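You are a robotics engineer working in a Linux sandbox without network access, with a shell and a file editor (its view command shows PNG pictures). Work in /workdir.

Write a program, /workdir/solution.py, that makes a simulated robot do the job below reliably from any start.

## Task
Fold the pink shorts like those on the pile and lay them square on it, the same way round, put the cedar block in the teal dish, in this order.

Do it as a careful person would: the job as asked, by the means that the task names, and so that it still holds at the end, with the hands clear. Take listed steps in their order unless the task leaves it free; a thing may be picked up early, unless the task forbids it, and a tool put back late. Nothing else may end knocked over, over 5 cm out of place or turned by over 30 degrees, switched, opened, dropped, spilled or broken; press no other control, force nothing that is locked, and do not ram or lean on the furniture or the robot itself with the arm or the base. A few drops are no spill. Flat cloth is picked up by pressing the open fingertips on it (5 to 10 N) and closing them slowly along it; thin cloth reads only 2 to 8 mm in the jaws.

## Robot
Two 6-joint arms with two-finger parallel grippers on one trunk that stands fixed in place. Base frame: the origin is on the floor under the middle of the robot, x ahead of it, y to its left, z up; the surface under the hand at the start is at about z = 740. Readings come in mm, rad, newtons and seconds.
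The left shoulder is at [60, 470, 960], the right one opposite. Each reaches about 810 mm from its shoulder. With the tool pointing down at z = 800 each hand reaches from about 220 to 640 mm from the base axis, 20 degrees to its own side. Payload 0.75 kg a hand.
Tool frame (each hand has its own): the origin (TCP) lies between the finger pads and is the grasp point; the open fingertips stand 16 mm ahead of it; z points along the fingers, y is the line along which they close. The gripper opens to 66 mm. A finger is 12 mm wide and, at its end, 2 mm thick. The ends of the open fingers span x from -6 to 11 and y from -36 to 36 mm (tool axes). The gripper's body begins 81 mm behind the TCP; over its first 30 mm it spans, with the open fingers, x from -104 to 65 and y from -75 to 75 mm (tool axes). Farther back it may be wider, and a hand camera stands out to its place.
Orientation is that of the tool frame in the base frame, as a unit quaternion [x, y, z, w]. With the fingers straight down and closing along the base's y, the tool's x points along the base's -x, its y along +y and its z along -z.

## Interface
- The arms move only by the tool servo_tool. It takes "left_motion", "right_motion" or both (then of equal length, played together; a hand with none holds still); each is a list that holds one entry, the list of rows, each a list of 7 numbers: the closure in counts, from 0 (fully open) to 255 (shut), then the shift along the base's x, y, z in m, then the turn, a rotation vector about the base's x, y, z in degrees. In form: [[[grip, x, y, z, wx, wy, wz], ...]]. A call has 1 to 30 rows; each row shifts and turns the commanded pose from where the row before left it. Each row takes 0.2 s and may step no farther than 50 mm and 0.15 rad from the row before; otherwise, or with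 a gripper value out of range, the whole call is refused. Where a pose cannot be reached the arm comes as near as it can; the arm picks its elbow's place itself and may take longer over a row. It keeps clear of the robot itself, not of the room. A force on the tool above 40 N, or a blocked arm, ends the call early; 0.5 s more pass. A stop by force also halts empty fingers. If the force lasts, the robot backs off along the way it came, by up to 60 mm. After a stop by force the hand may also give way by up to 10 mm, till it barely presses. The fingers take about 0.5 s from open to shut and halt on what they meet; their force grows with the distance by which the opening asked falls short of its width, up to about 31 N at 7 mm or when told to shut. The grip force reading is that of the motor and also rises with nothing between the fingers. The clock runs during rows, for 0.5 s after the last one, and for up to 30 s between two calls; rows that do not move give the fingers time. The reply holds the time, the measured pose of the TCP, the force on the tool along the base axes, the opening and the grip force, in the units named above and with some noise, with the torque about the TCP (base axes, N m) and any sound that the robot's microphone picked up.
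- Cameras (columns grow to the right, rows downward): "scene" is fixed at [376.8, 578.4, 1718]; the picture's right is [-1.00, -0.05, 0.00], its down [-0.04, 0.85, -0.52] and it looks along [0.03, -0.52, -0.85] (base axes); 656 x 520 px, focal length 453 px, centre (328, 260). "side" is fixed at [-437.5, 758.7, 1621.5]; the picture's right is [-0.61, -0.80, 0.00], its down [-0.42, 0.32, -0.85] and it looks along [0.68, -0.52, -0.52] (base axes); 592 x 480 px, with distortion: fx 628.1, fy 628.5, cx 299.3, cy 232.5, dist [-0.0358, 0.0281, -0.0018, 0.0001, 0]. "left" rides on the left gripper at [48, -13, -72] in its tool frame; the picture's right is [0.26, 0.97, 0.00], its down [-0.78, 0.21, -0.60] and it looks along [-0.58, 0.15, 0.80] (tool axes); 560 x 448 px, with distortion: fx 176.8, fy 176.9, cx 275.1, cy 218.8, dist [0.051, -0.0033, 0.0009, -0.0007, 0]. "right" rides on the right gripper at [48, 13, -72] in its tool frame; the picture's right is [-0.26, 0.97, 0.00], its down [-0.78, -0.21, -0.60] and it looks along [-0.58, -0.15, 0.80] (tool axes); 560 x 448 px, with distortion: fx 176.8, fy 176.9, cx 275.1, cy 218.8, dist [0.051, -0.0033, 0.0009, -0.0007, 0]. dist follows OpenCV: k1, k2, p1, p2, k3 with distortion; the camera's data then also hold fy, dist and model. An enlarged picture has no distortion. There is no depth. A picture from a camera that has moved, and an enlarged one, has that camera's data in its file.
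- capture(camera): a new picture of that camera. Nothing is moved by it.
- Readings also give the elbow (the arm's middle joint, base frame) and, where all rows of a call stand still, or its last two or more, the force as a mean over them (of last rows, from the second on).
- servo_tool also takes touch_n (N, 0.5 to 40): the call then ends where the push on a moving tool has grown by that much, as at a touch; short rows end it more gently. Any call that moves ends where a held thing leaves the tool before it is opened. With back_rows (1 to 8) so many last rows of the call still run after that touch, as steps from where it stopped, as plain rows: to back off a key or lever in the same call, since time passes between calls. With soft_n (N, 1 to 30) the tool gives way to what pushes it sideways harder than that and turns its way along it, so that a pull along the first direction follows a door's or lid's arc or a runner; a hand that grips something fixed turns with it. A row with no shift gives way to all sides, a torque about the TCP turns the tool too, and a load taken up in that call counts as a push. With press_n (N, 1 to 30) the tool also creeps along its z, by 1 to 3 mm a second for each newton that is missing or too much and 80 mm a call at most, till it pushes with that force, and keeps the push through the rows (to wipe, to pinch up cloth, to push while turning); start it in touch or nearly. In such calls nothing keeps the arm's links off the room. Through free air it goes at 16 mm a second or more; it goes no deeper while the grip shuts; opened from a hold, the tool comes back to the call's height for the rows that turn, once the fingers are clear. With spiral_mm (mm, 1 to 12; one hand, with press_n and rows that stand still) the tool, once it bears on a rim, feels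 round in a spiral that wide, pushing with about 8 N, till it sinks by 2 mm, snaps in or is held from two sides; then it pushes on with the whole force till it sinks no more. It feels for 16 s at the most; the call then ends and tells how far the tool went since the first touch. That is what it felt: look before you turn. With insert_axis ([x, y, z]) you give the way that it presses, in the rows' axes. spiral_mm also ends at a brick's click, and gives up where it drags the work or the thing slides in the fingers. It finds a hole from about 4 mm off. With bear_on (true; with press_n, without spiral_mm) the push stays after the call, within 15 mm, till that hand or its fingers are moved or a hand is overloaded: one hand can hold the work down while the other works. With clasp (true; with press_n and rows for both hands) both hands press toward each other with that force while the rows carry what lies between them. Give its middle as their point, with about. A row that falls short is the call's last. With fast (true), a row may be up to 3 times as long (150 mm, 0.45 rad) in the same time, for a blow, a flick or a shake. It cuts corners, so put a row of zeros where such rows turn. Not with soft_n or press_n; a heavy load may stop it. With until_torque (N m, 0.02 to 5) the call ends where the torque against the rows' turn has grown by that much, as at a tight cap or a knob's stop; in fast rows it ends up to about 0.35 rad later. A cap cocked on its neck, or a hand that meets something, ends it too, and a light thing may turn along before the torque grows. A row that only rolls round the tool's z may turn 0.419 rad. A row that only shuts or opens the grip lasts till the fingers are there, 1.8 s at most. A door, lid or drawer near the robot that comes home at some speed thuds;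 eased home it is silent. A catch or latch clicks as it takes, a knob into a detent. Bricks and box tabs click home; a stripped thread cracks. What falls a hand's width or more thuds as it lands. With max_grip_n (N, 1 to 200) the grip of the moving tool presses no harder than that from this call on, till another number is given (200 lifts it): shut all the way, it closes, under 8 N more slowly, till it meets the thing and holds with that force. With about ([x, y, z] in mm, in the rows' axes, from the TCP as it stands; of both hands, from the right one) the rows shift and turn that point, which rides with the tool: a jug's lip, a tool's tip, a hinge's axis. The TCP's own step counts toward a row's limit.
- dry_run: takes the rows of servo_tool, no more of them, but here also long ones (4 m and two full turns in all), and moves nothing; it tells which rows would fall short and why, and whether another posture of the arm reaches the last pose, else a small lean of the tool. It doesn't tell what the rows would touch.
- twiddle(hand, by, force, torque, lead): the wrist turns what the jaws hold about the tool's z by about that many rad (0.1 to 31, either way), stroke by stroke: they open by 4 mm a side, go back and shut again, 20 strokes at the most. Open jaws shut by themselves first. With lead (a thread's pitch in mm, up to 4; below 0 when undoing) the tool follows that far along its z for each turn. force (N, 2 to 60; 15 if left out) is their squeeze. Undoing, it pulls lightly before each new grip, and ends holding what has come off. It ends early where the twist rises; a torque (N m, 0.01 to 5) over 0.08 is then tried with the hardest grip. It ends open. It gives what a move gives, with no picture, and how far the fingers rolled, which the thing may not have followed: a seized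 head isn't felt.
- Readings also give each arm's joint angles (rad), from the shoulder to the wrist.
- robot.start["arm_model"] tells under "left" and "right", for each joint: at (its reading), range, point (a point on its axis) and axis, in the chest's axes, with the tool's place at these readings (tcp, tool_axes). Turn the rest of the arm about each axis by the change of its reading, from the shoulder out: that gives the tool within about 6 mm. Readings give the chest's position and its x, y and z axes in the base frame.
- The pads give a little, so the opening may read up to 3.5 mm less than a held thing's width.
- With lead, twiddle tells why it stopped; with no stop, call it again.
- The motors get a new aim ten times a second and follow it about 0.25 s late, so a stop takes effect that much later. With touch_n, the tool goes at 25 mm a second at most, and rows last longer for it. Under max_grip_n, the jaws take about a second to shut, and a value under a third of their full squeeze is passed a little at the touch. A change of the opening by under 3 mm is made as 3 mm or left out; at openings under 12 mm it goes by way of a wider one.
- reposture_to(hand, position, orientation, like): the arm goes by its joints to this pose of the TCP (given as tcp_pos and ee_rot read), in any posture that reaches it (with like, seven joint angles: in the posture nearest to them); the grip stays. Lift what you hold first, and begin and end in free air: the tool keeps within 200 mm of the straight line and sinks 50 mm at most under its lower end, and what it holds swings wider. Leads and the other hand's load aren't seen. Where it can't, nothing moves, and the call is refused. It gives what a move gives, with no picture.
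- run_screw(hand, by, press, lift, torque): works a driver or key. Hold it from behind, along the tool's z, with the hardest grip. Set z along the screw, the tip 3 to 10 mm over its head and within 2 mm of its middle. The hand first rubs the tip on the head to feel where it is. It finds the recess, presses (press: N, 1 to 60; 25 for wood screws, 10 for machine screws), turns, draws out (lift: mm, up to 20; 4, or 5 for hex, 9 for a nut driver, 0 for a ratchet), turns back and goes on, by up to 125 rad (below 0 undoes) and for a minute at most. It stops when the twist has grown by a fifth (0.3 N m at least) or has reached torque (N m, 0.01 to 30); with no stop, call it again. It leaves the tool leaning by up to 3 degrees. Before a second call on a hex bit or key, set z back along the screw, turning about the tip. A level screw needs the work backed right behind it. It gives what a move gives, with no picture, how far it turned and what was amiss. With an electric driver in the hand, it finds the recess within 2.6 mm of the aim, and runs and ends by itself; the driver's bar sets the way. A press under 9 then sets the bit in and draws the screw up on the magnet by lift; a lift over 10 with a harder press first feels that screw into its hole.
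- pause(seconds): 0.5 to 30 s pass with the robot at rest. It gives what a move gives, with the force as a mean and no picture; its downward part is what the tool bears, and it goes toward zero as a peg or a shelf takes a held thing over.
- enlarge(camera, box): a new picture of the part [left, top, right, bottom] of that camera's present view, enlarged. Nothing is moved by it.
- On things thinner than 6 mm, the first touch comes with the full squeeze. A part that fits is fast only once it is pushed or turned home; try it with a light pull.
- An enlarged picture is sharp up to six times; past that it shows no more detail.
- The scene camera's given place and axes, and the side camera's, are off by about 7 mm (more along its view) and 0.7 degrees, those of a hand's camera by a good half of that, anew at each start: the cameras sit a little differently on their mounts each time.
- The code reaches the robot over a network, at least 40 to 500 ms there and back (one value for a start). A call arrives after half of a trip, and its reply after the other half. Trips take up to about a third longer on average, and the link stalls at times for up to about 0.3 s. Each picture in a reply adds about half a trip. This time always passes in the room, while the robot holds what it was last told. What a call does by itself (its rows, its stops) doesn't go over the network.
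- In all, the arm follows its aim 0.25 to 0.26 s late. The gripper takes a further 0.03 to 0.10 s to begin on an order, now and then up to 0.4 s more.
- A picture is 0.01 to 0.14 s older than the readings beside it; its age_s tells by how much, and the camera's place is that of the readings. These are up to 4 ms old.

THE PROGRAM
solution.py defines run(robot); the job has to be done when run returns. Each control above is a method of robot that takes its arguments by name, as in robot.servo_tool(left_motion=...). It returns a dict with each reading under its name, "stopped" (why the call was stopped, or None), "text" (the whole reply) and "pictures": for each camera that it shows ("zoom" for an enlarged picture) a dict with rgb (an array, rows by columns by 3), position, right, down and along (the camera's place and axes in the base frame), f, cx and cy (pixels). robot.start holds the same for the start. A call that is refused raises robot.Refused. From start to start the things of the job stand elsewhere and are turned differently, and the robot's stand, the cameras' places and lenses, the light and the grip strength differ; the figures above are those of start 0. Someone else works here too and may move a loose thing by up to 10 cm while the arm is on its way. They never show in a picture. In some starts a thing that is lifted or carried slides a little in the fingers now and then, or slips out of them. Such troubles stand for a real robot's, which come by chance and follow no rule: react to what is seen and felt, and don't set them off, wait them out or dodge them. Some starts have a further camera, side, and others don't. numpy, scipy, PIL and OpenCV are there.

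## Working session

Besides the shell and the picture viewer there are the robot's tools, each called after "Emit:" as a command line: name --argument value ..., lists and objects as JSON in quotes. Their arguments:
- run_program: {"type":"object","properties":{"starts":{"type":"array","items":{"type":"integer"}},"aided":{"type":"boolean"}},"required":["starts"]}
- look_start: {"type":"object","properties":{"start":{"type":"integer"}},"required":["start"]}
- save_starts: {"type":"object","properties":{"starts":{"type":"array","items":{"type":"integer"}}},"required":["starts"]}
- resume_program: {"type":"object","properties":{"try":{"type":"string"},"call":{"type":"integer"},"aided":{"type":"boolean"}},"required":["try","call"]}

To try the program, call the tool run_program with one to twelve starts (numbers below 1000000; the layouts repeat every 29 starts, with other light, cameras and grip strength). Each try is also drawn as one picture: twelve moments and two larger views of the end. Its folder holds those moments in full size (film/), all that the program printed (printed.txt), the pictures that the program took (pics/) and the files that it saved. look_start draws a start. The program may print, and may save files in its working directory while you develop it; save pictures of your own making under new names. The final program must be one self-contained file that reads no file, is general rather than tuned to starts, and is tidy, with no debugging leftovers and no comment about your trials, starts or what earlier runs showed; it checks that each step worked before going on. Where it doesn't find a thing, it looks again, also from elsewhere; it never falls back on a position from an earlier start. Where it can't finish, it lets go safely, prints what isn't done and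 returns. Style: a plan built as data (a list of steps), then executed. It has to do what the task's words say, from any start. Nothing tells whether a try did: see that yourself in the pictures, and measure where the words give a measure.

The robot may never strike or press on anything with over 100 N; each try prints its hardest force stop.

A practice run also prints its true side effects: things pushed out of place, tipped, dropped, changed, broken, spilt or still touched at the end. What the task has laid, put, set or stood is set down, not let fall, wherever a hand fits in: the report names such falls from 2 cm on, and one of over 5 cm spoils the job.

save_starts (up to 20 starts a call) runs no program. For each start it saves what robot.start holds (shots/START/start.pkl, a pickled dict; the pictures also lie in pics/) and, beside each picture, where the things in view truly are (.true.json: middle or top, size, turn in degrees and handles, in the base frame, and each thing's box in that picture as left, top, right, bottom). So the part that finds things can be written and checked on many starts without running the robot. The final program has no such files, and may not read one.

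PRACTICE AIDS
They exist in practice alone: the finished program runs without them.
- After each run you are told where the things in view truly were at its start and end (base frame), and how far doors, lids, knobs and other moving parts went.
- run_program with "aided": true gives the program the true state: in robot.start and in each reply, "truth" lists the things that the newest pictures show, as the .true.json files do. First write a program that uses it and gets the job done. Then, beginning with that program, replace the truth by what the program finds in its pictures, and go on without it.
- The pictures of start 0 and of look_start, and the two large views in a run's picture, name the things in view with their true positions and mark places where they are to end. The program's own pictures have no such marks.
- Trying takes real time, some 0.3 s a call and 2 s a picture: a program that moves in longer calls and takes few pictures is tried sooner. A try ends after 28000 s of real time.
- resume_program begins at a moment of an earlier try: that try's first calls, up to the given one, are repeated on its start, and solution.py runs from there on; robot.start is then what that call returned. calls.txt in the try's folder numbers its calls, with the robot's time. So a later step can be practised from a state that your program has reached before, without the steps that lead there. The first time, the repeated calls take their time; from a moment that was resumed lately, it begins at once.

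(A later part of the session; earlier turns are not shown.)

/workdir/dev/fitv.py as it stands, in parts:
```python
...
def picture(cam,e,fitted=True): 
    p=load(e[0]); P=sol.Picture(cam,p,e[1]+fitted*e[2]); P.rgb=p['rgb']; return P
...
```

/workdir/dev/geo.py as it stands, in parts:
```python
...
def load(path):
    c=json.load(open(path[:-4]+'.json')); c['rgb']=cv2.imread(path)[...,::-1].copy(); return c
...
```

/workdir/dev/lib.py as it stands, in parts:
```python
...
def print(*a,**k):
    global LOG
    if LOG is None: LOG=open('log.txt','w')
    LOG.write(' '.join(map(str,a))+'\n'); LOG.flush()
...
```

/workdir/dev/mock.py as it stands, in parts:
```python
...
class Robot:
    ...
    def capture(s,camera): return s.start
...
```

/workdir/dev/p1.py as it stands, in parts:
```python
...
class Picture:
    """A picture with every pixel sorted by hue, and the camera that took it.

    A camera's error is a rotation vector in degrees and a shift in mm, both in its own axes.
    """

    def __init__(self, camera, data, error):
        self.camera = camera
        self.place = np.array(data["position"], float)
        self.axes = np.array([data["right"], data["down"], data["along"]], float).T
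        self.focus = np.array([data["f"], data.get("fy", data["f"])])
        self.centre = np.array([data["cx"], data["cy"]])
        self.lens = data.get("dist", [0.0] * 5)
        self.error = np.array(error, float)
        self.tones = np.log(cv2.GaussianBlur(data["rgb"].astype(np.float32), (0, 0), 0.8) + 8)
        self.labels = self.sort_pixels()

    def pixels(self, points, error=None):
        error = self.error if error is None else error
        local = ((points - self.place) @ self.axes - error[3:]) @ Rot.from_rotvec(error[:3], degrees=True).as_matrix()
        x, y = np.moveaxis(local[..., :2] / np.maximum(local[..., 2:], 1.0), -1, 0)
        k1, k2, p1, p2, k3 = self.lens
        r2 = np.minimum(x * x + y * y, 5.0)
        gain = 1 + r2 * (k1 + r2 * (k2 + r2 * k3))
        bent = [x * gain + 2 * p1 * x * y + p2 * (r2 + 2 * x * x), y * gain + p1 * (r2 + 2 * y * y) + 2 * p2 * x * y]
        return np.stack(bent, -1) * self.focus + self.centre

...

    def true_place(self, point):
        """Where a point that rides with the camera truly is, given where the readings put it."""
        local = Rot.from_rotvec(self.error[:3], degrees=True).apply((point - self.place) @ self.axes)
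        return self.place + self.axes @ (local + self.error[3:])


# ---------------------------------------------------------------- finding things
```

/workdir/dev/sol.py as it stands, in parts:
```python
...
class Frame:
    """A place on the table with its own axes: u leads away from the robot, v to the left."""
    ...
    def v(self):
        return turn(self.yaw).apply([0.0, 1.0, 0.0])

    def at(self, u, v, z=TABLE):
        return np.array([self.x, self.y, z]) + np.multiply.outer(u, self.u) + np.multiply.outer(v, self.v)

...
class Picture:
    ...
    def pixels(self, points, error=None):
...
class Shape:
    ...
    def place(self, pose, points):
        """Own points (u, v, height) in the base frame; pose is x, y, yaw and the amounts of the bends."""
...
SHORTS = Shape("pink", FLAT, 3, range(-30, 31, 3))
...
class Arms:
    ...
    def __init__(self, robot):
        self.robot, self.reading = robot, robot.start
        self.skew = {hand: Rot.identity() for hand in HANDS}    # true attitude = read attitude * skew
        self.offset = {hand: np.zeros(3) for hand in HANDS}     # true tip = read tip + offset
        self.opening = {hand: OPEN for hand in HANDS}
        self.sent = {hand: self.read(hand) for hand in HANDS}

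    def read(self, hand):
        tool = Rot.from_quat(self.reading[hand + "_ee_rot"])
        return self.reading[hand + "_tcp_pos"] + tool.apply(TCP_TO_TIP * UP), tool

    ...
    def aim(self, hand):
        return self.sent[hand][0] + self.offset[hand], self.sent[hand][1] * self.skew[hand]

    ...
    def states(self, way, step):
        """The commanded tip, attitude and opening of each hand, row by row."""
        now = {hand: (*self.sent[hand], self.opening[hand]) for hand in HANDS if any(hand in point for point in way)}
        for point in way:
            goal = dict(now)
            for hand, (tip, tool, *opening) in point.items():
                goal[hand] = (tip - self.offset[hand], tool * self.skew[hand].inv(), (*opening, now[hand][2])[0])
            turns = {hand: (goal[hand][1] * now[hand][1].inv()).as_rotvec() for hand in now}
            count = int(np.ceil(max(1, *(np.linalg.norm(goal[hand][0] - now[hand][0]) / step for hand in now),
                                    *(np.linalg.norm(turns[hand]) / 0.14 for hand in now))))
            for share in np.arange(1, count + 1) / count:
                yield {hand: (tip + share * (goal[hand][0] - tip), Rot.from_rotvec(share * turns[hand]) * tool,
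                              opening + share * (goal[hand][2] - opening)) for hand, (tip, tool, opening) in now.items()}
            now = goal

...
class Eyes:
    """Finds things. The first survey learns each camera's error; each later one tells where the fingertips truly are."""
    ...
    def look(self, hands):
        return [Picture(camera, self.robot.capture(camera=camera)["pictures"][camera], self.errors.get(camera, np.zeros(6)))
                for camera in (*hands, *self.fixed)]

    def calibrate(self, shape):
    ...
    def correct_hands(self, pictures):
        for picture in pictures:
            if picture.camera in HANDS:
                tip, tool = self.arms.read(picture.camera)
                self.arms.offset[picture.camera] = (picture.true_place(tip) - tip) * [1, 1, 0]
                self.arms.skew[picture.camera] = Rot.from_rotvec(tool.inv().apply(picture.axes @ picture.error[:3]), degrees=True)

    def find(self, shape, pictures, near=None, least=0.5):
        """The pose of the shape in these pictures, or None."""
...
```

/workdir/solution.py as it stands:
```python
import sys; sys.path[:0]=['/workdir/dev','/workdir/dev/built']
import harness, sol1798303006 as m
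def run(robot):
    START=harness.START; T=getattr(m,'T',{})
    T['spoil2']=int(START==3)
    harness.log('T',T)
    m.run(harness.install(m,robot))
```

```bash
cd /workdir; sed -n 290,560p dev/p3.py; cat dev/mk.sh; cat dev/harness.py; cat dev/post.py
```

```text
        shorts = Frame(*pose[:3])
        self.fold_edge = shorts.local(HALVED.place(pose, [(0, 0, 0), (CROSS, -17, 0)]))[:, 1]
        self.line = Frame(*shorts.at(CROSS + 8.5, 0)[:2], shorts.yaw - 3.5)
        self.holds = np.array([self.fold_edge[1] - 42, -240.0])
        return True

    def on_cross_line(self, z, pitch=0.0):
        return self.across(self.line, self.line.at(np.zeros(2), self.holds, z), pitch)

    def take_across(self):
        """Pinch the cross line with each hand that is still empty, and raise it to feel that both layers are held."""
        arms, line, spots = self.arms, self.line, self.on_cross_line(CLOTH)
        tip = spots[RIGHT][0]
        spots[RIGHT] = (tip, within_reach(RIGHT, tip, attitude(line.yaw + 90), line.u, line.v, ratio=9))
        empty = [arms.opening[hand] > 0 for hand in HANDS]
        if not arms.pinch({hand: spots[hand] for hand in compress(HANDS, empty)}, depth=10, first=PART_STROKE):
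            raise Failed("the cross line of the shorts is out of reach")
        self.holds = np.where(empty, line.local([arms.tip(hand) for hand in HANDS])[:, 1] + [-1.5, 1.5], self.holds)
        arms.move(self.on_cross_line(785), step=25)
        note("snap", "test2")
        return arms.holding(HANDS, self.least_hold) and not T.pop("spoil2", 0)

    def loosen(self):
        """Lower the cross line again; a hand that holds too little lets go, to pinch farther in."""
        arms = self.arms
        weak = [not arms.holding([hand], self.least_hold) for hand in HANDS]
        weak = weak if any(weak) else [True, False]     # DEV
        arms.move(self.on_cross_line(CLOTH + 2), step=25)
        arms.grip(compress(HANDS, weak), OPEN)
        arms.move(arms.lifted(compress(HANDS, weak), 60 * UP))
        self.holds = self.holds + np.multiply(weak, [-14, 14])
        self.least_hold -= 1.2

    def packet_offset(self, frame):
        """The shift along u and v and the turn (rad) by which the far half of the folded shorts lies off this frame."""
        scene = self.eyes.look(())[:1]
        strip, steps = np.arange(-15, 16, 5), np.arange(0.0, 220.0)
        across = Frame(frame.x, frame.y, frame.yaw - 90)
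        left_height = 4 if frame.local(scene[0].place)[1] > 0 else 24
        rows = [(0, 0.5, -60, 0), (0, 0, 40, 0)]      # the near edge is taken to be about where the hands are
        for u, v, height in ((0, 152, left_height), (40, 152, left_height), (85, 152, left_height), (-20, -149, 6), (25, -153, 6)):
            rows.append((0, 1, u, pink_extent(scene, frame, u + strip, np.sign(v) * steps, PILE_TOP + height) - v))
        for u, v, height in ((136, 115, 18), (136, 55, 18), (136, 0, 18), (71, -95, 6)):
            rows.append((1, 0, -v, pink_extent(scene, across, strip - v, steps, PILE_TOP + height) - u))
        rows = np.array(rows, float)
        u, v, angle = least_squares(lambda guess: rows[:, :3] @ guess - rows[:, 3], np.zeros(3), loss="soft_l1", f_scale=8).x
        note("n:", f"off {rows[2:, 3].astype(int)} {u:.0f} {v:.0f} {np.degrees(angle):.1f};")
        return u, v, angle

    def lay_on_pile(self):
        """Lift till both ends hang, draw them over the pile from its far edge, and stroke the pinched ridge flat."""
        arms, pile = self.arms, self.pile
        sides = self.holds + (PILE_SIZE[1] - self.fold_edge.max()) / 2 + 2
        pulled, aside = np.array([T["lead"], 0.0]), 0.0

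        def over(ahead, height, pitch, left_higher=0.0):
            tips = pile.at(ahead - PILE_SIZE[0] / 2 - pulled, sides + aside, PILE_TOP + height)
            return self.across(pile, tips + np.outer([left_higher, 0], UP), pitch)

        arms.move(self.on_cross_line(800), self.on_cross_line(1090 - RIDGE, 25), step=35)
        arms.offset.update(self.over_pile)
        hang, short = 6 - CROSS - RIDGE, RIDGE + 4 + T["reserve"]
        arms.move(over(275, hang + 55, 45), over(300, hang + 20, 45), step=35)
        note("snap", "hang2")
        if not arms.holding(HANDS):
            raise Failed("the shorts slipped from the fingers")
        arms.move(over(295, hang - 20, 45), over(150 + short / 2, hang / 2, 36), over(short + 20, 34, 15), over(short, 22, 10), step=30)
        for _ in range(5):
            ahead, left, angle = self.packet_offset(Frame(*pile.at(T["drag"], 0)[:2], pile.yaw))
            lacks = np.clip(ahead - angle * sides, 0, np.minimum(14, T["reserve"] + 28 - pulled))
            if lacks.max() < 4:
                break
            pulled = pulled + lacks
            aside = np.clip(aside - T["gain"] * (left - 105 * angle), -14, 14)
            arms.move(over(short, 22, 10), step=12)
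        note("n:", f"pulled {pulled.round()} aside {aside:.0f};")
        note("snap", "laid2")
        arms.grip(HANDS, 26.0)
        arms.move(over(short - 10, 22, 7, 10), over(short - RIDGE - 15, 24, -10, 10), step=20)
        arms.move({**arms.lifted([LEFT], [0, 55, 75]), **arms.lifted([RIGHT], 100 * UP)})
        return True

    def see_packet(self):
        pile = self.pile
        self.arms.move({LEFT: (np.array([300.0, 420.0, 1000.0]), attitude(), OPEN),
                        RIGHT: (np.array([pile.x - 60, pile.y + 10, 1100.0]), attitude(8, -8), OPEN)})
        note("snap", "end")
        self.packet_offset(pile)
        pose = self.eyes.sight(PACKET, [RIGHT], near=(pile.x, pile.y, 80), least=0.2)
        if pose is not None:
            self.under = Frame(*Frame(*pose[:3]).local([pile.x, pile.y]), pile.yaw - pose[2])
        return pose is not None

    # ---- the block

    def look_for(self, shape, hand, near=None, here=False):
        """Find a small thing with this hand's camera, from above where it was last seen or else from the hand's side."""
        side = np.sign(SHOULDER[hand][1])
        views = [(470, 400 * side, 1020), (430, 150 * side, 1050), (480, 560 * side, 980)]
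        first = [self.arms.aim(hand)[0]] if here else [] if near is None else [(min(near[0] - 60, 520), near[1], 960)]
        for view in first + views:
            self.arms.move({hand: reachable(hand, np.array(view, float), attitude())})
            pose = self.eyes.find(shape, self.eyes.look([hand]))
            if pose is not None:
                return pose
        raise Failed(f"the {shape.colour} thing is not to be seen")

    @staticmethod
    def block_grasp(hand, block, least_lean=0.0):
        """The yaw and lean with which this hand can close across the block's width, or None."""
        yaws, leans = np.meshgrid(np.add.outer([0, 180], [0, -8, 8, -15, 15]).ravel(), np.arange(least_lean, max(least_lean, 30) + 1, 3.0))
        options = sorted((lean + 1.5 * abs((yaw + 90) % 180 - 90), (block[2] + yaw + 180) % 360 - 180, lean)
                         for yaw, lean in zip(yaws.ravel(), leans.ravel()))
        return next(((yaw, lean) for _, yaw, lean in options if abs(yaw - heading(block[:2] - SHOULDER[hand][:2])) < 110 and
                     all(room(hand, at_height(block, z), attitude(yaw, lean).as_matrix()) > 6 for z in (TABLE, TABLE + 70))), None)

    @staticmethod
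    def pointing(hand, spot):
        """The yaw and least lean with which this hand reaches out to a spot on the table."""
        yaw = heading(spot[:2] - SHOULDER[hand][:2])
        return yaw, next((lean for lean in range(0, 46, 3) if room(hand, at_height(spot, TABLE + 30), attitude(yaw, lean).as_matrix()) > 8), 45)

    def hover(self, hand, shape, pose, tool, height=110):
        """Bring the hand over a small thing and look again; returns where it is now, or None if it has been moved."""
        tip = at_height(pose, TABLE + height) + 60 * tool.apply(-UP) * [1, 1, 0]
        self.arms.move({hand: (tip, tool)})
        pictures = self.eyes.look([hand])
        seen = self.eyes.find(shape, pictures, near=(*pose[:2], 160))
        if seen is None or np.linalg.norm(seen[:2] - pose[:2]) > 25:
            return None
        self.eyes.correct_hands(pictures)
        return seen

    def draw_block(self, hand, block):
        """Bear on the block and slide it toward the hand's shoulder."""
        arms = self.arms
        yaw, lean = self.pointing(hand, block)
        arms.grip([hand], OPEN)
        block = self.hover(hand, BLOCK, block, attitude(yaw, lean))
        if block is not None:
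            arms.press({hand: (at_height(block, BLOCK.top), attitude(yaw, lean), 8.0)}, depth=7)
            way = np.linalg.norm(block[:2] - SHOULDER[hand][:2]) - 560
            arms.move(arms.shifted([hand], turn(yaw).apply([-np.clip(way, 25, 110), 0, 0])), step=15)
            arms.move(arms.shifted([hand], 90 * UP))

    def take_block(self, hand, block, least_lean):
        """Grip the block; returns the lean of the hand if it holds it, else None."""
        arms = self.arms
        grasp = self.block_grasp(hand, block, least_lean)
        if grasp is None:
            return self.draw_block(hand, block)
        arms.grip([hand], OPEN)
        block = self.hover(hand, BLOCK, block, attitude(*grasp))
        grasp = None if block is None else self.block_grasp(hand, block, least_lean)
        if grasp is None:
            return None
        tool = attitude(*grasp)
        spot = at_height(block, TABLE + 8) + 6 * tool.apply(UP) * [1, 1, 0]
        above = {hand: (spot + 32 * UP, tool)}
        arms.move({hand: (spot + 80 * UP, tool)}, above)
        lower = arms.settle(above)[hand][0] - (32 + 0.5 * (arms.tip(hand)[2] - above[hand][0][2])) * UP
        if arms.move({hand: (lower, tool)}, step=12) and arms.tip(hand)[2] > TABLE + 15:
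            arms.move(arms.shifted([hand], -min(arms.tip(hand)[2] - spot[2], 14) * UP), step=12)
        if arms.tip(hand)[2] < TABLE + 18:
            if arms.grip([hand], 0.0, max_grip_n=25) and 28 < arms.width(hand) < 42:
                self.held_at = arms.tip(hand)[2] - TABLE
                return grasp[1]
        arms.grip([hand], OPEN)
        arms.move(arms.shifted([hand], 90 * UP))
        return None

    def set_block(self, hand, spot, tool):
        arms = self.arms
        above = {hand: (spot + (self.held_at + 35) * UP + 6 * tool.apply(UP) * [1, 1, 0], tool)}
        if arms.move(above) and arms.width(hand) > 28:
            arms.move({hand: (arms.settle(above)[hand][0] - 37 * UP, tool)}, step=12)
        if not arms.grip([hand], 54):
            arms.grip([hand], 54)
        arms.move(arms.shifted([hand], 60 * UP - 40 * tool.apply(UP)))

    def deliver_block(self):
        """The right hand brings the block to the middle of the table, the left one takes it on to the dish."""
        arms, block = self.arms, None
        for _ in range(10):
            hand = RIGHT if block is None or block[1] < -130 else LEFT
            arms.move({other: HOME[other] for other in HANDS if other != hand})
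            block = self.look_for(BLOCK, hand, block)
            if np.abs(Frame(*self.dish).local(block)).max() < 38:
                return True
            if hand != (RIGHT if block[1] < -130 else LEFT):
                continue
            lean = self.take_block(hand, block, 15.0 if hand == RIGHT else self.pointing(LEFT, self.dish)[1])
            if lean is None:
                continue
            carried = arms.move(arms.shifted([hand], 50 * UP))
            if hand == RIGHT:
                corner = self.pile.at(PILE_SIZE[0] / 2 + 55, PILE_SIZE[1] / 2 + 55, TABLE + 55)
                if carried and block[1] < corner[1]:
                    tool = within_reach(hand, corner, attitude(self.pointing(hand, corner)[0], lean), turn(25).apply([0, 1, 0]), UP)
                    carried = arms.move({hand: (corner, tool)})
                spot, tool = at_height(RELAY, TABLE), attitude(88, lean)
            else:
                tool = attitude(self.pointing(hand, self.dish)[0], lean)
                dish = self.hover(hand, DISH, self.dish, tool, 60) if carried else self.dish
                self.dish = self.look_for(DISH, hand, self.dish) if dish is None else dish
                yaw, least = self.pointing(hand, self.dish)
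                spot, tool = at_height(self.dish, TABLE + 4), attitude(yaw, max(lean, least))
            if carried and arms.width(hand) > 28:
                self.set_block(hand, spot, tool)
                block = spot
            else:
                arms.move(arms.shifted([hand], 60 * UP))
                block = arms.tip(hand)
        return False

    # ---- ending

    def clear_hands(self):
        """Lower what is still held, let go of it, and take the hands away."""
        arms = self.arms
        full = [hand for hand in HANDS if arms.opening[hand] == 0 and arms.holding([hand])]
        if full:
            arms.move({hand: reachable(hand, at_height(arms.aim(hand)[0], TABLE + 12), arms.aim(hand)[1]) for hand in full}, touch_n=25)
            arms.grip(full, OPEN)
        arms.move({hand: arms.lifted([hand], max(0, 900 - arms.tip(hand)[2]) * UP)[hand] for hand in HANDS})
        return arms.move(HOME)


def run(robot):
    job = Job(robot)
    note("job", job)
    plan = [    # what is to be done, the step that does it and checks it, and what is done before it is tried again
        ("find the shorts and the dish", job.survey, [job.change_viewpoint]),
        ("slide the shorts within reach of both hands", job.centre_shorts, []),
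        ("bring the legs together", job.join_legs, [job.see_flat]),
        ("take the shorts by their middle line", job.take_middle, [job.spread_legs, job.join_legs]),
        ("fold the shorts in half", job.halve, []),
        ("find the halved shorts", job.see_halved, [job.arms.untwist]),
        ("slide the pile within reach of both hands", job.fetch_pile, []),
        ("measure the pile", job.measure_pile, []),
        ("find the cross line of the shorts", job.see_cross_line, [job.see_halved]),
        ("take the shorts by their cross line", job.take_across, [job.loosen]),
        ("fold the shorts onto the pile", job.lay_on_pile, []),
        ("check the folded shorts", job.see_packet, []),
        ("slide the pile back to its place", job.return_pile, []),
        ("put the block in the dish", job.deliver_block, []),
    ][:T.get("steps", 99)]
    try:
        while plan:
            _, step, remedies = plan[0]
            note("step", step.__name__)
            for tries_left in (2, 1, 0):
                if step():
                    break
                if not tries_left:
                    raise Failed("three tries did not do it")
                for remedy in remedies:
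                    remedy()
            plan.pop(0)
        note("snap", "final")
    except (Failed, robot.Refused) as trouble:
        print(f"Stopped: {trouble}. Not done: " + "; ".join(name for name, _, _ in plan))
        note("snap", "failed")
    job.clear_hands()
#!/bin/bash
# builds a practice solution.py from the parts; $1 = python text that may change T per START
cd /workdir; n=$(date +%s); cat dev/p1.py dev/p2.py dev/p3.py > dev/sol.py; mkdir -p dev/built; cp dev/sol.py dev/built/sol$n.py
cat > solution.py <<F
import sys; sys.path[:0]=['/workdir/dev','/workdir/dev/built']
import harness, sol$n as m
def run(robot):
    START=harness.START; T=getattr(m,'T',{})
    ${1:-pass}
    harness.log('T',T)
    m.run(harness.install(m,robot))
F
python3 -c "import sys; sys.path.insert(0,'dev'); import sol"
"""logging only"""
import os,sys,time,pickle,numpy as np,json
START=int(os.getcwd().split('start')[-1].split('_')[0])
LOG=open('log.txt','w'); T0=time.time(); truth={}; ST={}
def log(*a): LOG.write(' '.join(map(str,a))+'\n'); LOG.flush()
def I(a,n=0): return str((np.round(np.array(a,float),n) if n else np.round(np.array(a,float)).astype(int)).tolist()).replace(' ','')
class Wrap:
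    def __init__(s,r): s._r=r; s.start=r.start; s.Refused=r.Refused; s.n=0; s.take(r.start)
    def take(s,r):
        for t in r.get('truth') or []: truth.setdefault(t['name'],{}).update(t)
    def __getattr__(s,k):
        f=getattr(s._r,k)
        def call(**kw):
            r=f(**kw); s.n+=1; s.take(r)
            if k=='servo_tool':
                a=ST['job'].arms; fr=sys._getframe(1)
                while fr.f_code.co_name in('move','grip','<genexpr>'): fr=fr.f_back
                o=[]
                for h in('left','right'):
                    if h+'_motion' in kw:
                        from scipy.spatial.transform import Rotation as R
                        tip=np.array(r[h+'_tcp_pos'])+R.from_quat(r[h+'_ee_rot']).apply([0,0,16])
                        Q=R.from_quat(r[h+'_ee_rot']); o.append(f"{h[0]}{I(tip+a.offset[h])} e{I(tip-a.sent[h][0])} F{I(r[h+'_contact_force'])} w={r[h+'_grip_width']} g={r[h+'_grasp_force']} M{I(r[h+'_torque'],2)} a{I((Q*a.sent[h][1].inv()).as_rotvec(degrees=True),1)} tilt={np.degrees(np.arcsin((Q*a.skew[h]).apply([0,1,0])[2])):.1f}")
                x=' | '.join(l[:200] for l in r['text'].split('\n') if ': [' not in l and not l.startswith(('t:','left_g','right_g','stopped','stops so')))
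                log(s.n,f"{fr.f_code.co_name}:{fr.f_lineno} t={r['t']}",*o,('!! '+(r['stopped'] or '')[:80]+x) if r['stopped'] or x else '')
            return r
        return call
def install(m,robot):
    w=Wrap(robot); names={id(v):k for k,v in vars(m).items() if type(v).__name__=='Shape'}
    def note(kind,*a):
        if kind=='job': ST['job']=a[0]
        elif kind=='find':
            shape,pose,match,share,P=a; e=ST['job'].eyes.errors; n=names[id(shape)]; t=''
            tn={'PILE':'folded blue shorts','PACKET':'folded blue shorts','BLOCK':'cedar block','DISH':'teal dish'}.get(n)
            if tn and 'centre' in truth.get(tn,{}): t='err'+I([*(pose[:2]-truth[tn]['centre'][:2]),(pose[2]-truth[tn]['yaw']+45)%90-45],1)
            log(' FIND',n,I(pose,1),t,round(float(match),2),round(float(share),2),*[p.camera[0]+I(p.error-e[p.camera],1)+'off'+I(p.true_place(ST['job'].arms.read(p.camera)[0])-ST['job'].arms.read(p.camera)[0]) for p in P if p.camera in('left','right')])
        elif kind=='snap':
            for c in ('scene',)+(('right',) if a[0] in('end','test','failed','test2','hang2','pressed','shut') else ()): w.capture(camera=c)
            t=truth.get('pink shorts')
            if t:
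                log(' SNAP',a[0],w.n,I(t['own_corners']),I(t['neck']),t['top_z'])
                b=truth.get('folded blue shorts')
                if a[0] in('end','hang2','laid2','final') and b:
                    F=m.Frame(*b['centre'][:2],b['yaw']+90); P=np.array(t['own_corners']+[t['neck']]); q=F.local(P)+[139,-158.5]
                    log(' RESULT',a[0],'HR,HL,WL,WR,S',I(np.c_[q,P[:,2]-772]),t['top_z']-772,'pile',I(b['centre'][:2]),b['yaw']+90)
            pickle.dump((ST['job'].eyes.errors,truth,ST['job'].pile),open('state.pkl','wb')) if 0 else None
            json.dump(dict(errors={k:v.tolist() for k,v in ST['job'].eyes.errors.items()},truth=truth,pile=ST['job'].pile and [ST['job'].pile.x,ST['job'].pile.y,ST['job'].pile.yaw]),open('state.json','w'))
        elif kind=='truth':
            w.capture(camera='scene'); t=truth['pink shorts']; return np.array(t['own_corners']+[t['neck']])
        elif kind=='step':
            log('STEP',a[0],f'W={time.time()-T0:.0f}')
            if a[0]=='centre_shorts':
                j=ST['job']; t=truth.get('pink shorts')
                log(' CAL',I(j.shorts,1),t and I(j.shorts[:2]-t['neck'][:2]),*[k+I(v,1) for k,v in j.eyes.errors.items()],I(list(j.arms.offset.values())))
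            if a[0]=='fetch_pile': note('snap','halved')
        else: log(' '+kind,*[I(x,1) if not isinstance(x,str) else x for x in a])
    m.note=note; m.print=lambda *a:(log('PRINT',*a),print(*a))
    return w
import sys,glob,json,re,numpy as np,pickle
sys.path.insert(0,'/workdir/dev')
import sol; from sol import *; from fitv import finds,picture; from geo import load
from multiprocessing import Pool
def camfit(p,shape,pose,e0):
    e=np.array(e0,float)
    for w in (70,45,30,18,10,6):
        p.error=e; found,pix,out,scale=edge_hits(p,shape,pose,w); pts=shape.edges(pose,p.place)[0][found]
        def f(x):
            m=((p.pixels(pts,x)-pix)*out).sum(1)/np.hypot(1,scale*w/5); return np.r_[x[:3]/4,x[3:]/6,0.4*np.sign(m)*np.sqrt(np.log1p(m*m))]
        e=least_squares(f,e,max_nfev=20).x
    p.error=e; return e,edge_hits(p,shape,pose,3)[0].mean()
def work(d):
    F=finds(d,'PILE'); L=open(d+'/log.txt').read(); out=[]
    fs=sorted(glob.glob(d+'/pics/*.png')); 
    for cam in HANDS:
        c=load([f for f in fs if f.endswith(cam+'.png') and '/000_' not in f][0]); A0=np.array([c['right'],c['down'],c['along']]).T
        pose,P=F[-1]; e0=P[cam][1]; p=picture(cam,P[cam]); 
        base=p.axes.T@A0@e0[:3]
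        r=max((camfit(p,PILE,pose,e) for e in (e0,np.r_[base,0,0,0],np.zeros(6))),key=lambda r:r[1])
        out.append((d,cam,A0,np.array(c['position']),e0,p.axes,p.place,r[0],r[1],P[cam][1]+P[cam][2]))
    return out
if __name__=='__main__':
    R=sum(Pool(8).map(work,sorted(glob.glob('/workdir/runs/02[56]_start*'))),[]); pickle.dump(R,open('/workdir/dev/post.pkl','wb'))
    np.set_printoptions(suppress=True,precision=1,linewidth=200)
    for d,cam,A0,p0,e0,A,p,e,sh,used in R:
        if '026' in d: print(d[-7:],cam[0],'base0',A0@e0[:3],'base1',A@e[:3],'cam0',e0[:3],'cam1',e[:3],round(sh,2))
    for name,f in (('camera-fixed',lambda r:r[7][:3]-r[4][:3]),('base-fixed',lambda r:r[5]@r[7][:3]-r[2]@r[4][:3]),('zero',lambda r:r[7][:3]),('used',lambda r:r[7][:3]-r[9][:3])):
        for cam in HANDS: D=np.array([f(r) for r in R if r[1]==cam]); print(name,cam,D.mean(0),D.std(0),np.sqrt((D**2).sum(1).mean()).round(1))
```

```bash
cd /workdir; cat dev/fitv.py; cat dev/s3.sh dev/s2.sh dev/lg.sh; cat dev/mock.py; grep -n "FIND\|CAL\|SNAP halved" runs/026_start83/log.txt | cut -c1-260; nproc
```

```text
"""fitv.py RUN SHAPE INDEX cams cols width [starts]: the pictures of the INDEXth FIND of SHAPE, rectified, with the logged outline"""
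import sys,glob,json,re,cv2,numpy as np
sys.path.insert(0,'/workdir/dev')
import sol; from geo import load
def finds(d,name):
    """[(pose, {cam: Picture with the logged error})]"""
    L=open(d+'/log.txt').read().split('\n'); st=json.load(open(d+'/state.json'))
    caps=[int(l.split()[0]) for l in open(d+'/calls.txt') if 'capture' in l or 'enlarge' in l]; al=[f for f in sorted(glob.glob(f'{d}/pics/*.png')) if '/000_' not in f]; files=dict(zip(caps,al))
    out=[]; n=0
    for l in L:
        if l[:1].isdigit(): n=int(l.split()[0])
        elif l.startswith(' SNAP'): n=int(l.split()[2])
        elif l.startswith(' n: off'): n+=2
        elif l.startswith(' FIND'):
            hands=re.findall(r' ([lr])(\[[^]]*\])off',l); k=len(hands)+sum(c in st['errors'] for c in('scene','side')); P={}
            for i in range(n+1,n+k+1):
                if i in files:
                    cam=files[i][:-4].split('_')[-1]; P[cam]=(files[i],np.array(st['errors'][cam]),np.array(json.loads(dict(hands).get(cam[0],'[0,0,0,0,0,0]'))))
            n+=k
            if l.split()[1]==name: out.append((np.array(json.loads(l.split()[2])),P))
    return out
def picture(cam,e,fitted=True): 
    p=load(e[0]); P=sol.Picture(cam,p,e[1]+fitted*e[2]); P.rgb=p['rgb']; return P
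if __name__=='__main__':
    run,name,idx,cams,cols,W=sys.argv[1:7]; cols,W=int(cols),int(W); shape=getattr(sol,name); ims=[]
    for d in sorted(glob.glob(f'/workdir/runs/{run}_start*'),key=lambda f:int(f.split('start')[1])):
        s=d.split('start')[1]
        if sys.argv[7:] and s not in sys.argv[7:]: continue
        F=finds(d,name)
        for i in map(int,idx.split(',')):
          pose,P=F[i]
          for cam in cams.split(','):
            if cam not in P: ims.append(np.zeros((W,W,3),np.uint8)); continue
            p=picture(cam,P[cam]); pts=shape.place(pose,shape.corners); c=(pts.min(0)+pts.max(0))/2; h=max(np.ptp(pts[:,:2],axis=0).max()/2*1.2,90); k=2*h/W
            U,V=np.meshgrid(c[0]+h-k*np.arange(W),c[1]+h-k*np.arange(W),indexing='ij'); uv=p.pixels(sol.Frame(0,0,0).at(U,V,shape.top-4)).astype(np.float32)
            im=cv2.remap(p.rgb,uv[...,0],uv[...,1],cv2.INTER_CUBIC)
            cv2.polylines(im,[np.round(np.c_[c[1]+h-pts[:,1],c[0]+h-pts[:,0]]/k).astype(np.int32)],True,(0,255,0),1)
            cv2.putText(im,f'{s} {cam} {i}',(4,W-6),0,0.55,(0,255,0),2); ims.append(im)
    while len(ims)%cols: ims.append(ims[0]*0)
    cv2.imwrite('/workdir/dev/v.png',np.vstack([np.hstack(ims[i:i+cols]) for i in range(0,len(ims),cols)])[...,::-1])
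# closed loop and result, compact
for d in /workdir/runs/$1_start*; do s=${d##*start}; echo -n "$s: "; awk '/STEP lay_on_pile/,/STEP return_pile/' $d/log.txt | grep "n: \|RESULT \(end\|laid2\)" | sed -e 's/ n: off \[[^]]*\]/o/' -e 's/ n: //' -e 's/ RESULT //' -e 's/HR,HL,WL,WR,S//' | tr '\n' ' ' | sed -e 's/laid2 [^ ]*\(\[[^[]*\]\)\] [^ ]* pile [^ ]* [^ ]*/laid \1/' -e 's/ pile / /'; echo; done
python3 /workdir/dev/sum.py $1 '!rn' ${@:2} | sed -e 's/gaps[^;]*;//g' -e 's/tilt 2.5 first 66//g' -e 's/shove[^;]*;/s/g' -e 's/<[0-9]* pinch[^>]*left the tool>//g' -e 's/off \[[^]]*\]/o/g' -e 's/ pile \[/ [/' | tr -s ' '
# lg.sh RUN START FROM TO [width]
awk "/STEP $3/,/STEP $4/" /workdir/runs/$1_start$2/log.txt | sed -e 's/ M\[[^]]*\]//g' -e 's/ tilt=[^ ]*//g' -e 's/ g=[0-9.]*//g' -e 's/ t=[0-9.]*//' | cut -c1-${5:-220}
import sys; sys.path.insert(0,'/workdir/dev')
import numpy as np, geo, sol as m
from scipy.spatial.transform import Rotation as R
import os,inspect
src=inspect.getsource(m.room); src=src[:src.index('    return np.min')].replace('def room','def joints')+'    return np.round([span,drop,bend,twist,roll],2).tolist()'
ns=dict(vars(m)); exec(src,ns); joints=ns['joints']
class Robot:
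    class Refused(Exception): pass
    def __init__(s,i): s.start=geo.start(i); s.r={k:v for k,v in s.start.items()}; s.t=0
    def capture(s,camera): return s.start
    def servo_tool(s,**kw):
        r=dict(s.r); fr=sys._getframe(1)
        while fr.f_code.co_name in('move','grip','press','pinch'): fr=fr.f_back
        for h in m.HANDS:
            if h+'_motion' in kw:
                p=np.array(r[h+'_tcp_pos']); Q=R.from_quat(r[h+'_ee_rot']); worst=(99,)
                rows=kw[h+'_motion'][0]; assert 1<=len(rows)<=30
                for row in rows:
                    assert np.linalg.norm(row[1:4])<=.05 and np.linalg.norm(row[4:])<=np.degrees(.15),(row,fr.f_lineno)
                    p=p+np.array(row[1:4])*1000; Q=R.from_rotvec(row[4:],degrees=True)*Q
                    g=m.room(h,p+Q.apply([0,0,16]),Q.as_matrix())
                    if os.environ.get('J')==fr.f_code.co_name+h: print('   ',p.round(),Q.apply([0,0,1]).round(2),joints(h,p+Q.apply([0,0,16]),Q.as_matrix()))
                    if g<worst[0]: worst=(g,p.round().tolist(),Q.apply([0,0,1]).round(2).tolist())
                if worst[0]<0: print('  reach',fr.f_code.co_name,fr.f_lineno,h,round(worst[0]),*worst[1:])
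                if V: print(round(worst[0]),fr.f_code.co_name,fr.f_lineno,h,len(rows),p.round(),'z',Q.apply([0,0,1]).round(2),'y',Q.apply([0,1,0]).round(2))
                r[h+'_tcp_pos']=p.tolist(); r[h+'_ee_rot']=Q.as_quat().tolist(); r[h+'_grip_width']=max(66*(1-row[0]/255),getattr(s,'held',5))
        s.t+=len(rows)*.2+.8; s.r=r; return r
V=len(sys.argv)>1 and sys.argv[1]=='v'
for i in map(int,sys.argv[1+V:]):
    T=geo.fulltruth(i); S=T['pink shorts']['neck']; b=T.get('folded blue shorts') or T.get('folded yellow shorts') or dict(centre=[380,S[1]-490],yaw=-90); st={'pile':np.array([*b['centre'][:2],b['yaw']+90])}
    def note(k,*a):
        if k=='job': st['job']=a[0]
    d=T.get('cedar block') or dict(centre=[700,-450],yaw=0); st['block']=np.array([*d['centre'][:2],d['yaw']])
    def find(self,shape,*a,**k):
        j=st['job']
        if shape is m.SHORTS: return np.array([*j.work_place.at(418,0)[:2],6.])
        if shape is m.JOINED: return np.array([*j.work_place.at(425,0)[:2],5,42,0,0,0.])
        if shape is m.HALVED: return np.array([668,215,0,0,0.])
        if shape in (): pass
        if shape is m.PILE or shape is m.PACKET: return st['pile'] if j.pile is None else np.array([j.pile.x,j.pile.y,j.pile.yaw])
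        if shape is m.BLOCK: return st['block'].copy()
        d=T['teal dish']; return np.array([*(d.get('centre') or d['top'])[:2],d['yaw']])
    if 'sb' not in globals(): sb,db,tb=m.Job.set_block,m.Job.draw_block,m.Job.take_block
    def set_block(self,hand,spot,tool): sb(self,hand,spot,tool); st['block']=np.array([*spot[:2],m.heading(-tool.apply([1,0,0]))])
    def draw_block(self,hand,block): db(self,hand,block); st['block'][:2]=self.arms.tip(hand)[:2]; print('  drawn',block.round(),st['block'].round())
    def take_block(self,*a): r.held=36; return tb(self,*a)
    m.Job.set_block,m.Job.draw_block,m.Job.take_block=set_block,draw_block,take_block
    if 'sh' not in globals(): sh=m.Job.see_pile
    def see_pile(self,near):
        if self.pile is not None: self.pile=near
        sh(self,near)
    m.Job.see_pile=see_pile
    m.note=note; m.Job.packet_offset=lambda *a:np.array([8.,0,0]); m.Eyes.find=find; m.Eyes.calibrate=lambda s,x:np.array([S[0],S[1],0.]); m.Eyes.look=lambda s,h:[None]*2; m.Eyes.correct_hands=lambda s,p:0; m.find_slit=lambda *a:0; cnt=[0]
    def pe(p,f,u,v,z):
        if abs(v[0])>abs(v[-1]): return 27*np.sign(v[0])
        cnt[0]+=1; return v[80-20*(cnt[0]>6)*((cnt[0]-1)//2%2)]
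    m.pink_extent=pe
    import os; m.T.update(eval(os.environ.get('T','{}'))) if hasattr(m,'T') else 0
    r=Robot(i); m.run(r); print('start',i,'time',round(r.t))
5: FIND DISH [637.7,325.5,-34.8]  0.77 0.98 l[-0.4,0.1,-0.0,0.1,0.1,-1.9]off[-2,6,0]
7: CAL [660.2,-12.5,0.1] [-8,-3] left[1.6,2.1,1.4,2.1,2.1,1.7] right[3.4,2.2,3.7,-3.0,0.9,5.1] scene[0.1,0.3,-0.6,1.6,1.0,2.5] side[0.3,-0.1,0.0,-3.2,0.8,4.0] [[-1,6,0],[-1,2,0]]
15: FIND SHORTS [648.4,81.7,7.4]  0.9 0.86 l[0.3,-0.1,0.1,2.2,3.7,-3.5]off[-2,8,3] r[0.1,-0.2,-0.1,-0.2,-1.3,0.8]off[-2,1,-8]
26: FIND JOINED [659.0,76.4,5.4,42.6,20.8,-9.5,-12.3]  0.88 0.71 l[-0.4,-0.0,-0.4,-0.8,1.4,0.4]off[1,6,0] r[0.2,0.1,-0.3,1.1,-3.7,-4.5]off[-8,3,-3]
46: FIND HALVED [671.2,224.0,-0.3,-7.3,-3.6]  0.89 0.85 l[-0.1,0.1,-0.0,-2.1,-0.8,1.8]off[0,4,-3]
48: SNAP halved 57 [[199,-64,757],[200,-73,743],[616,93,742],[677,30,749]] [672,212,742] 779.0
50: FIND PILE [331.9,-524.3,-0.1] err[-7.1,-3.3,-1.1] 0.82 0.99 r[-2.5,0.7,1.3,1.6,4.1,7.2]off[11,2,-7]
59: FIND PILE [375.4,-389.1,1.3] err[-6.6,-4.1,-0.7] 0.87 1.0 r[-1.5,0.8,0.6,0.5,3.4,1.7]off[5,2,-4]
67: FIND PILE [398.2,-242.5,3.9] err[-6.8,-2.5,-0.1] 0.91 0.99 r[-0.7,0.3,0.3,-0.0,1.5,0.4]off[2,2,-5]
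70: FIND PILE [398.7,-242.0,3.8] err[-6.3,-2.0,-0.2] 0.69 0.88 l[-0.3,-0.1,-0.1,-0.4,1.0,0.1]off[6,0,-1] r[-0.2,-0.2,-0.3,-1.3,-1.1,2.0]off[0,-1,-8]
73: FIND HALVED [700.7,204.3,-5.5,14.8,-22.2]  0.75 0.88 l[0.1,-1.1,-0.4,-2.6,-0.4,4.5]off[2,-5,-3] r[-0.3,0.9,0.4,3.3,2.4,-1.7]off[-6,2,-4]
110: FIND PACKET [388.9,-241.0,7.8] err[-14.1,-1.0,3.8] 0.78 0.59 r[-0.5,0.3,0.1,0.9,1.5,0.4]off[1,3,-6]
119: FIND PACKET [364.9,-398.8,3.9] err[-15.1,-2.8,2.9] 0.77 0.63 r[-1.2,0.3,0.4,0.7,4.6,0.2]off[5,2,-3]
127: FIND PACKET [358.3,-542.4,2.9] err[-14.7,-1.4,2.9] 0.72 0.67 r[-1.0,0.4,-0.1,0.9,2.5,1.6]off[4,2,-5]
135: FIND PACKET [317.0,-540.7,3.7] err[-15.0,-1.7,2.7] 0.69 0.59 r[-0.6,0.1,-0.3,-0.3,1.8,0.6]off[2,1,-5]
139: FIND BLOCK [605.3,-459.5,20.2] err[-6.7,-3.5,0.2] 0.52 1.0 r[-0.3,-0.2,-0.0,-0.7,1.3,-0.1]off[0,0,-5]
142: FIND BLOCK [605.1,-456.7,18.6] err[-6.9,-0.7,-1.4] 0.51 0.94 r[-0.2,-0.5,-0.2,-4.2,1.3,0.5]off[2,-3,-5]
154: FIND BLOCK [404.5,6.7,-92.4] err[-7.5,-3.3,0.6] 0.65 1.0 l[-0.3,0.1,0.0,0.4,1.9,-0.5]off[0,7,0]
157: FIND BLOCK [404.1,6.6,-92.9] err[-7.9,-3.4,0.1] 0.62 1.0 l[0.1,0.0,0.0,0.3,-0.9,-0.2]off[6,2,-2]
163: FIND DISH [635.4,317.0,-34.1] err[-9.6,-10.0,0.9] 0.43 0.79 l[0.0,0.0,-0.0,0.4,-0.2,-0.8]off[0,6,-1]
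170: FIND BLOCK [632.1,307.0,-10.6] err[-3.9,-3.0,3.4] 0.75 0.97 l[0.5,-0.7,-0.1,-3.1,-2.3,-1.0]off[-3,1,-3]
2
```

```bash
cd /workdir; cp dev/p1.py dev/p1_026.py; cp dev/p2.py dev/p2_026.py; cp dev/p3.py dev/p3_026.py; cp dev/sol.py dev/sol026.py
python3 - <<'E'
import re
p=open('dev/p1.py').read()
p=p.replace('''    A camera's error is a rotation vector in degrees and a shift in mm, both in its own axes.
    """

    def __init__(self, camera, data, error):
        self.camera = camera
        self.place = np.array(data["position"], float)
''','''    A camera's error is a turn about the pivot (a rotation vector in degrees) and a shift in mm, in the base's axes.
    """

    def __init__(self, camera, data, error, pivot=None):
        self.camera = camera
        self.place = np.array(data["position"], float)
        self.pivot = self.place if pivot is None else pivot
''')
p=p.replace('''        local = ((points - self.place) @ self.axes - error[3:]) @ Rot.from_rotvec(error[:3], degrees=True).as_matrix()
''','''        undone = (points - self.pivot - error[3:]) @ Rot.from_rotvec(error[:3], degrees=True).as_matrix()
        local = (undone + self.pivot - self.place) @ self.axes
''')
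i=p.index('\n    def true_place'); j=p.index('\n\n# ---------------------------------------------------------------- finding')
p=p[:i]+p[j:]
open('dev/p1.py','w').write(p)
p=open('dev/p2.py').read()
p=p.replace("# true attitude = read attitude * skew","# true attitude = skew * read attitude")
p=p.replace("self.sent[hand][1] * self.skew[hand]","self.skew[hand] * self.sent[hand][1]")
p=p.replace("tool * self.skew[hand].inv()","self.skew[hand].inv() * tool")
p=p.replace('''        return [Picture(camera, self.robot.capture(camera=camera)["pictures"][camera], self.errors.get(camera, np.zeros(6)))
                for camera in (*hands, *self.fixed)]
''','''        return [Picture(camera, self.robot.capture(camera=camera)["pictures"][camera], self.errors.get(camera, np.zeros(6)),
                        self.arms.read(camera)[0] if camera in HANDS else None) for camera in (*hands, *self.fixed)]
''')
p=p.replace('''                tip, tool = self.arms.read(picture.camera)
                self.arms.offset[picture.camera] = (picture.true_place(tip) - tip) * [1, 1, 0]
                self.arms.skew[picture.camera] = Rot.from_rotvec(tool.inv().apply(picture.axes @ picture.error[:3]), degrees=True)
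''','''                self.arms.skew[picture.camera] = Rot.from_rotvec(picture.error[:3], degrees=True)
                self.arms.offset[picture.camera] = picture.error[3:] * [1, 1, 0]
''')
open('dev/p2.py','w').write(p)
E
cat dev/p1.py dev/p2.py dev/p3.py > dev/sol.py
cat > dev/refit.py <<'E'
"""refit.py: redo calibration and all finds of runs with the present code; stores to refit.pkl"""
import sys,glob,json,re,numpy as np,pickle
sys.path.insert(0,'/workdir/dev')
import sol; from sol import *; from geo import load
from multiprocessing import Pool
def allfinds(d):
    L=open(d+'/log.txt').read().split('\n'); st=json.load(open(d+'/state.json'))
    caps=[int(l.split()[0]) for l in open(d+'/calls.txt') if 'capture' in l or 'enlarge' in l]; al=[f for f in sorted(glob.glob(f'{d}/pics/*.png')) if '/000_' not in f]; files=dict(zip(caps,al))
    out=[]; n=0; step=''
    for l in L:
        if l[:1].isdigit(): n=int(l.split()[0])
        elif l.startswith('STEP'): step=l.split()[1]
        elif l.startswith(' SNAP'): n=int(l.split()[2])
        elif l.startswith(' n: off'): n+=len([c for c in('scene','side') if c in st['errors']])
        elif l.startswith(' FIND'):
            hands=re.findall(r' ([lr])(\[[^]]*\])off',l); k=len(hands)+sum(c in st['errors'] for c in('scene','side'))
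            if not out: n+=k+1
            F=[files[i] for i in range(n+1,n+k+1) if i in files]; n+=k
            w=l.split(); pose=np.array(json.loads(w[2])); tr=pose[:3]-json.loads(w[3][3:]) if w[3].startswith('err') else None
            out.append((step,w[1],pose,tr,F))
    return al[:2+len([c for c in('scene','side') if c in st['errors']])],out
def pic(f,errors):
    cam=f[:-4].split('_')[-1]; c=load(f); piv=np.array(c['position'])+100.2*np.array(c['along'])-12.7*np.array(c['down']) if cam in HANDS else None
    P=Picture(cam,c,errors.get(cam,np.zeros(6)),piv); P.rgb=c['rgb']; return P
class A:
    skew={}; offset={}
def work(d):
    cal,F=allfinds(d); L=open(d+'/log.txt').read()
    E=Eyes.__new__(Eyes); E.arms=A(); E.errors={}; E.look=lambda h:[pic(f,{}) for f in cal]
    pose=E.calibrate(SHORTS); m=re.search(r'CAL (\S+) (\S+)',L); neck=np.array(json.loads(m[1]))[:2]-json.loads(m[2])
    out=[dict(d=d,step='cal',name='SHORTS',pose=pose,err=np.r_[pose[:2]-neck,0],old=np.r_[json.loads(m[2]),0],e=dict(E.errors))]
    for step,name,old,tr,fs in F:
        if WANT and name not in WANT: continue
        P=[pic(f,E.errors) for f in fs]; sh=[0]
        sol.note=lambda k,*a: sh.__setitem__(0,(a[1],a[3])) if k=='find' else 0
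        E.find(getattr(sol,name),P,near=(*old[:2],130)); pose,share=sh[0]
        w=lambda e:np.r_[e[:2],(e[2]+45)%90-45]
        out.append(dict(d=d,step=step,name=name,pose=pose,oldpose=old,err=None if tr is None else w(pose[:3]-tr),old=None if tr is None else w(old[:3]-tr),share=share,e={p.camera:p.error for p in P},fs=fs))
    return out
WANT=[]
if __name__=='__main__':
    WANT=sys.argv[2].split(',') if sys.argv[2:] else []
    R=sum(Pool(2).map(work,sorted(glob.glob(f'/workdir/runs/{sys.argv[1]}_start*'))),[]); pickle.dump(R,open('/workdir/dev/refit.pkl','wb'))
E
cat > dev/refsum.py <<'E'
import pickle,numpy as np,sys,collections
np.set_printoptions(suppress=True,precision=1,linewidth=200)
R=pickle.load(open('/workdir/dev/refit.pkl','rb')); G=collections.defaultdict(list); cal={r['d']:r for r in R if r['step']=='cal'}
for r in R: G[r['step'],r['name']].append(r)
for k,g in G.items():
    s=f'{k[0]:15}{k[1]:7}{len(g):3} '
    t=[r for r in g if r['err'] is not None]
    if t:
        E=np.array([r['err'] for r in t]); O=np.array([r['old'] for r in t]); s+=f'err {E.mean(0)}±{E.std(0)} old {O.mean(0)}±{O.std(0)}'
    for h in('left','right'):
        D=np.array([r['e'][h]-(cal[r['d']]['e'][h] if k[0]!='cal' else 0) for r in g if h in r['e']])
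        if len(D): s+=f'\n{"":26}{h[0]} {D.mean(0)}±{D.std(0)}'
    print(s)
for d in cal:
    H=[r for r in R if r['d']==d and r['name']=='HALVED']
    if len(H)>1: print(d[-11:],'new',H[-1]['pose']-H[0]['pose'],round(H[-1]['share'],2),'old',H[-1]['oldpose']-H[0]['oldpose'])
E
time python3 dev/refit.py 026 HALVED,PILE,BLOCK && python3 dev/refsum.py
```

```text
cal            SHORTS  12 err [-3.5  0.1  0. ]±[3.7 4.2 0. ] old [-4.2  0.8  0. ]±[3.8 4.1 0. ]
                          l [ 0.5  1.1  0.8 -1.   3.9  2.6]±[1.6 1.8 2.  1.9 3.9 3. ]
                          r [ 0.1 -0.1 -0.4  0.7 -0.9 -0.8]±[2.2 1.8 2.1 2.7 2.3 4.9]
see_halved     HALVED  12 
                          l [ 0.3 -0.3 -0.2  0.8 -0.6 -1. ]±[0.3 0.3 0.3 0.7 0.8 1.3]
fetch_pile     PILE    34 err [-3.5 -0.4 -0.3]±[3.4 3.3 0.6] old [-4.  -0.2 -0.3]±[3.9 3.  0.6]
                          r [-0.  -0.1 -0.2 -1.8 -1.2  2.3]±[0.7 0.7 0.4 3.  2.4 1.9]
measure_pile   PILE    12 err [-3.4 -1.4 -0. ]±[2.7 3.3 0.6] old [-3.6 -0.2 -0.3]±[3.6 4.  0.7]
                          l [-0.1 -0.2 -0.3 -0.6  0.4  4.7]±[0.5 0.7 0.5 4.6 2.1 3.8]
                          r [ 0.1 -0.1 -0.2 -2.6  1.   2.6]±[0.6 0.4 0.4 1.9 3.  2. ]
see_cross_line HALVED  12 
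                          l [ 0.1 -0.2 -0.2 -0.2  1.6  2.5]±[0.8 0.8 0.5 2.3 4.  6.1]
                          r [ 0.2  0.6  0.4 -4.   0.7  2.7]±[0.6 0.4 0.6 2.1 2.6 3.4]
deliver_block  BLOCK  126 err [-0.8  1.7  1.4]±[6.2 5.2 4.7] old [1.4 0.5 1. ]±[6.3 3.9 5.1]
                          l [-0.  -0.  -0.   0.3 -0.  -0. ]±[0.2 0.1 0.1 1.4 1.4 0.9]
                          r [-0.1  0.1 -0.  -1.2 -0.4  0.2]±[0.2 0.3 0.2 2.3 2.  1.6]
026_start19 new [-0.6 -0.5  0.2  0.3  0.4] 0.72 old [-1.3  0.9  0.1 -0.5 20.1]
026_start21 new [ -9.   25.7   4.4 -25.   15. ] 0.83 old [-21.3  10.6   2.9 -23.7  21.8]
026_start26 new [-1.3 -3.1 -0.  -4.4 -0.1] 0.7 old [ 0.7 -0.9 -0.1 -2.  -1.2]
/026_start3 new [-1.8  2.1  1.5 -4.9  7.9] 0.86 old [-1.4  1.3  1.2 -3.6  4. ]
026_start60 new [-18.   19.1   6.9 -18.7  37.7] 0.81 old [ -3.7  25.    3.2 -19.2  -0.6]
026_start70 new [ 1.5  3.5  0.8 -8.4  6.3] 0.74 old [  4.3   4.3  -1.6 -12.3   7.1]
026_start71 new [ 1.9 -1.5 -0.3 -2.9 -1. ] 0.92 old [ 1.9 -0.7 -0.4 -4.7 12.6]
026_start73 new [  2.9   9.2   0.7 -10.7  -1.3] 0.8 old [18.   1.4 -0.4 -7.9 -6.1]
026_start75 new [ 13.7   6.8   2.9 -15.7  15. ] 0.76 old [ 17.7   1.    0.2 -11.6  -1. ]
026_start76 new [ 2.2 -4.   0.  -1.  -2.7] 0.87 old [ 0.4 -0.8  0.1  2.3 -0.4]
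026_start80 new [-1.1  1.7  1.  -2.   7.1] 0.87 old [-2.3  1.7  1.  -0.9  7.4]
026_start83 new [20.  -5.5 -1.4 11.4 -5. ] 0.9 old [ 29.5 -19.7  -5.2  22.1 -18.6]
real	2m59.613s
user	5m35.560s
sys	0m14.142s
```

```bash
cd /workdir; cat > dev/refv.py <<'E'
"""refv.py step name cams cols W starts"""
import pickle,sys,cv2,numpy as np
sys.path.insert(0,'/workdir/dev')
import sol; from refit import pic
R=pickle.load(open('/workdir/dev/refit.pkl','rb')); steps,name,cams,cols,W=sys.argv[1:6]; cols,W=int(cols),int(W); shape=getattr(sol,name); ims=[]
for s in sys.argv[6:]:
  c=None
  for sc in cams.split(','):
    k,cam=sc.split(':'); r=[r for r in R if r['d'].endswith('start'+s) and r['name']==name and r['step'] in steps.split(',')][int(k)]
    f=[f for f in r['fs'] if f.endswith(cam+'.png')]
    if not f: ims.append(np.zeros((W,W,3),np.uint8)); continue
    p=pic(f[0],r['e']); pts=shape.place(r['pose'],shape.corners)
    if c is None: c=(pts.min(0)+pts.max(0))/2; h=max(np.ptp(pts[:,:2],axis=0).max()/2*1.25,90); k_=2*h/W
    U,V=np.meshgrid(c[0]+h-k_*np.arange(W),c[1]+h-k_*np.arange(W),indexing='ij'); uv=p.pixels(sol.Frame(0,0,0).at(U,V,shape.top-4)).astype(np.float32)
    im=cv2.remap(p.rgb,uv[...,0],uv[...,1],cv2.INTER_CUBIC)
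    cv2.polylines(im,[np.round(np.c_[c[1]+h-pts[:,1],c[0]+h-pts[:,0]]/k_).astype(np.int32)],True,(0,255,0),1)
    cv2.putText(im,f'{s} {sc}',(4,W-6),0,0.55,(0,255,0),2); ims.append(im)
cv2.imwrite('/workdir/dev/v.png',np.vstack([np.hstack(ims[i:i+cols]) for i in range(0,len(ims),cols)])[...,::-1])
E
python3 dev/refv.py see_halved,see_cross_line HALVED 0:scene,0:left,1:scene,1:left,1:right 5 340 21 60 75 83
```

```text
(no output)
```

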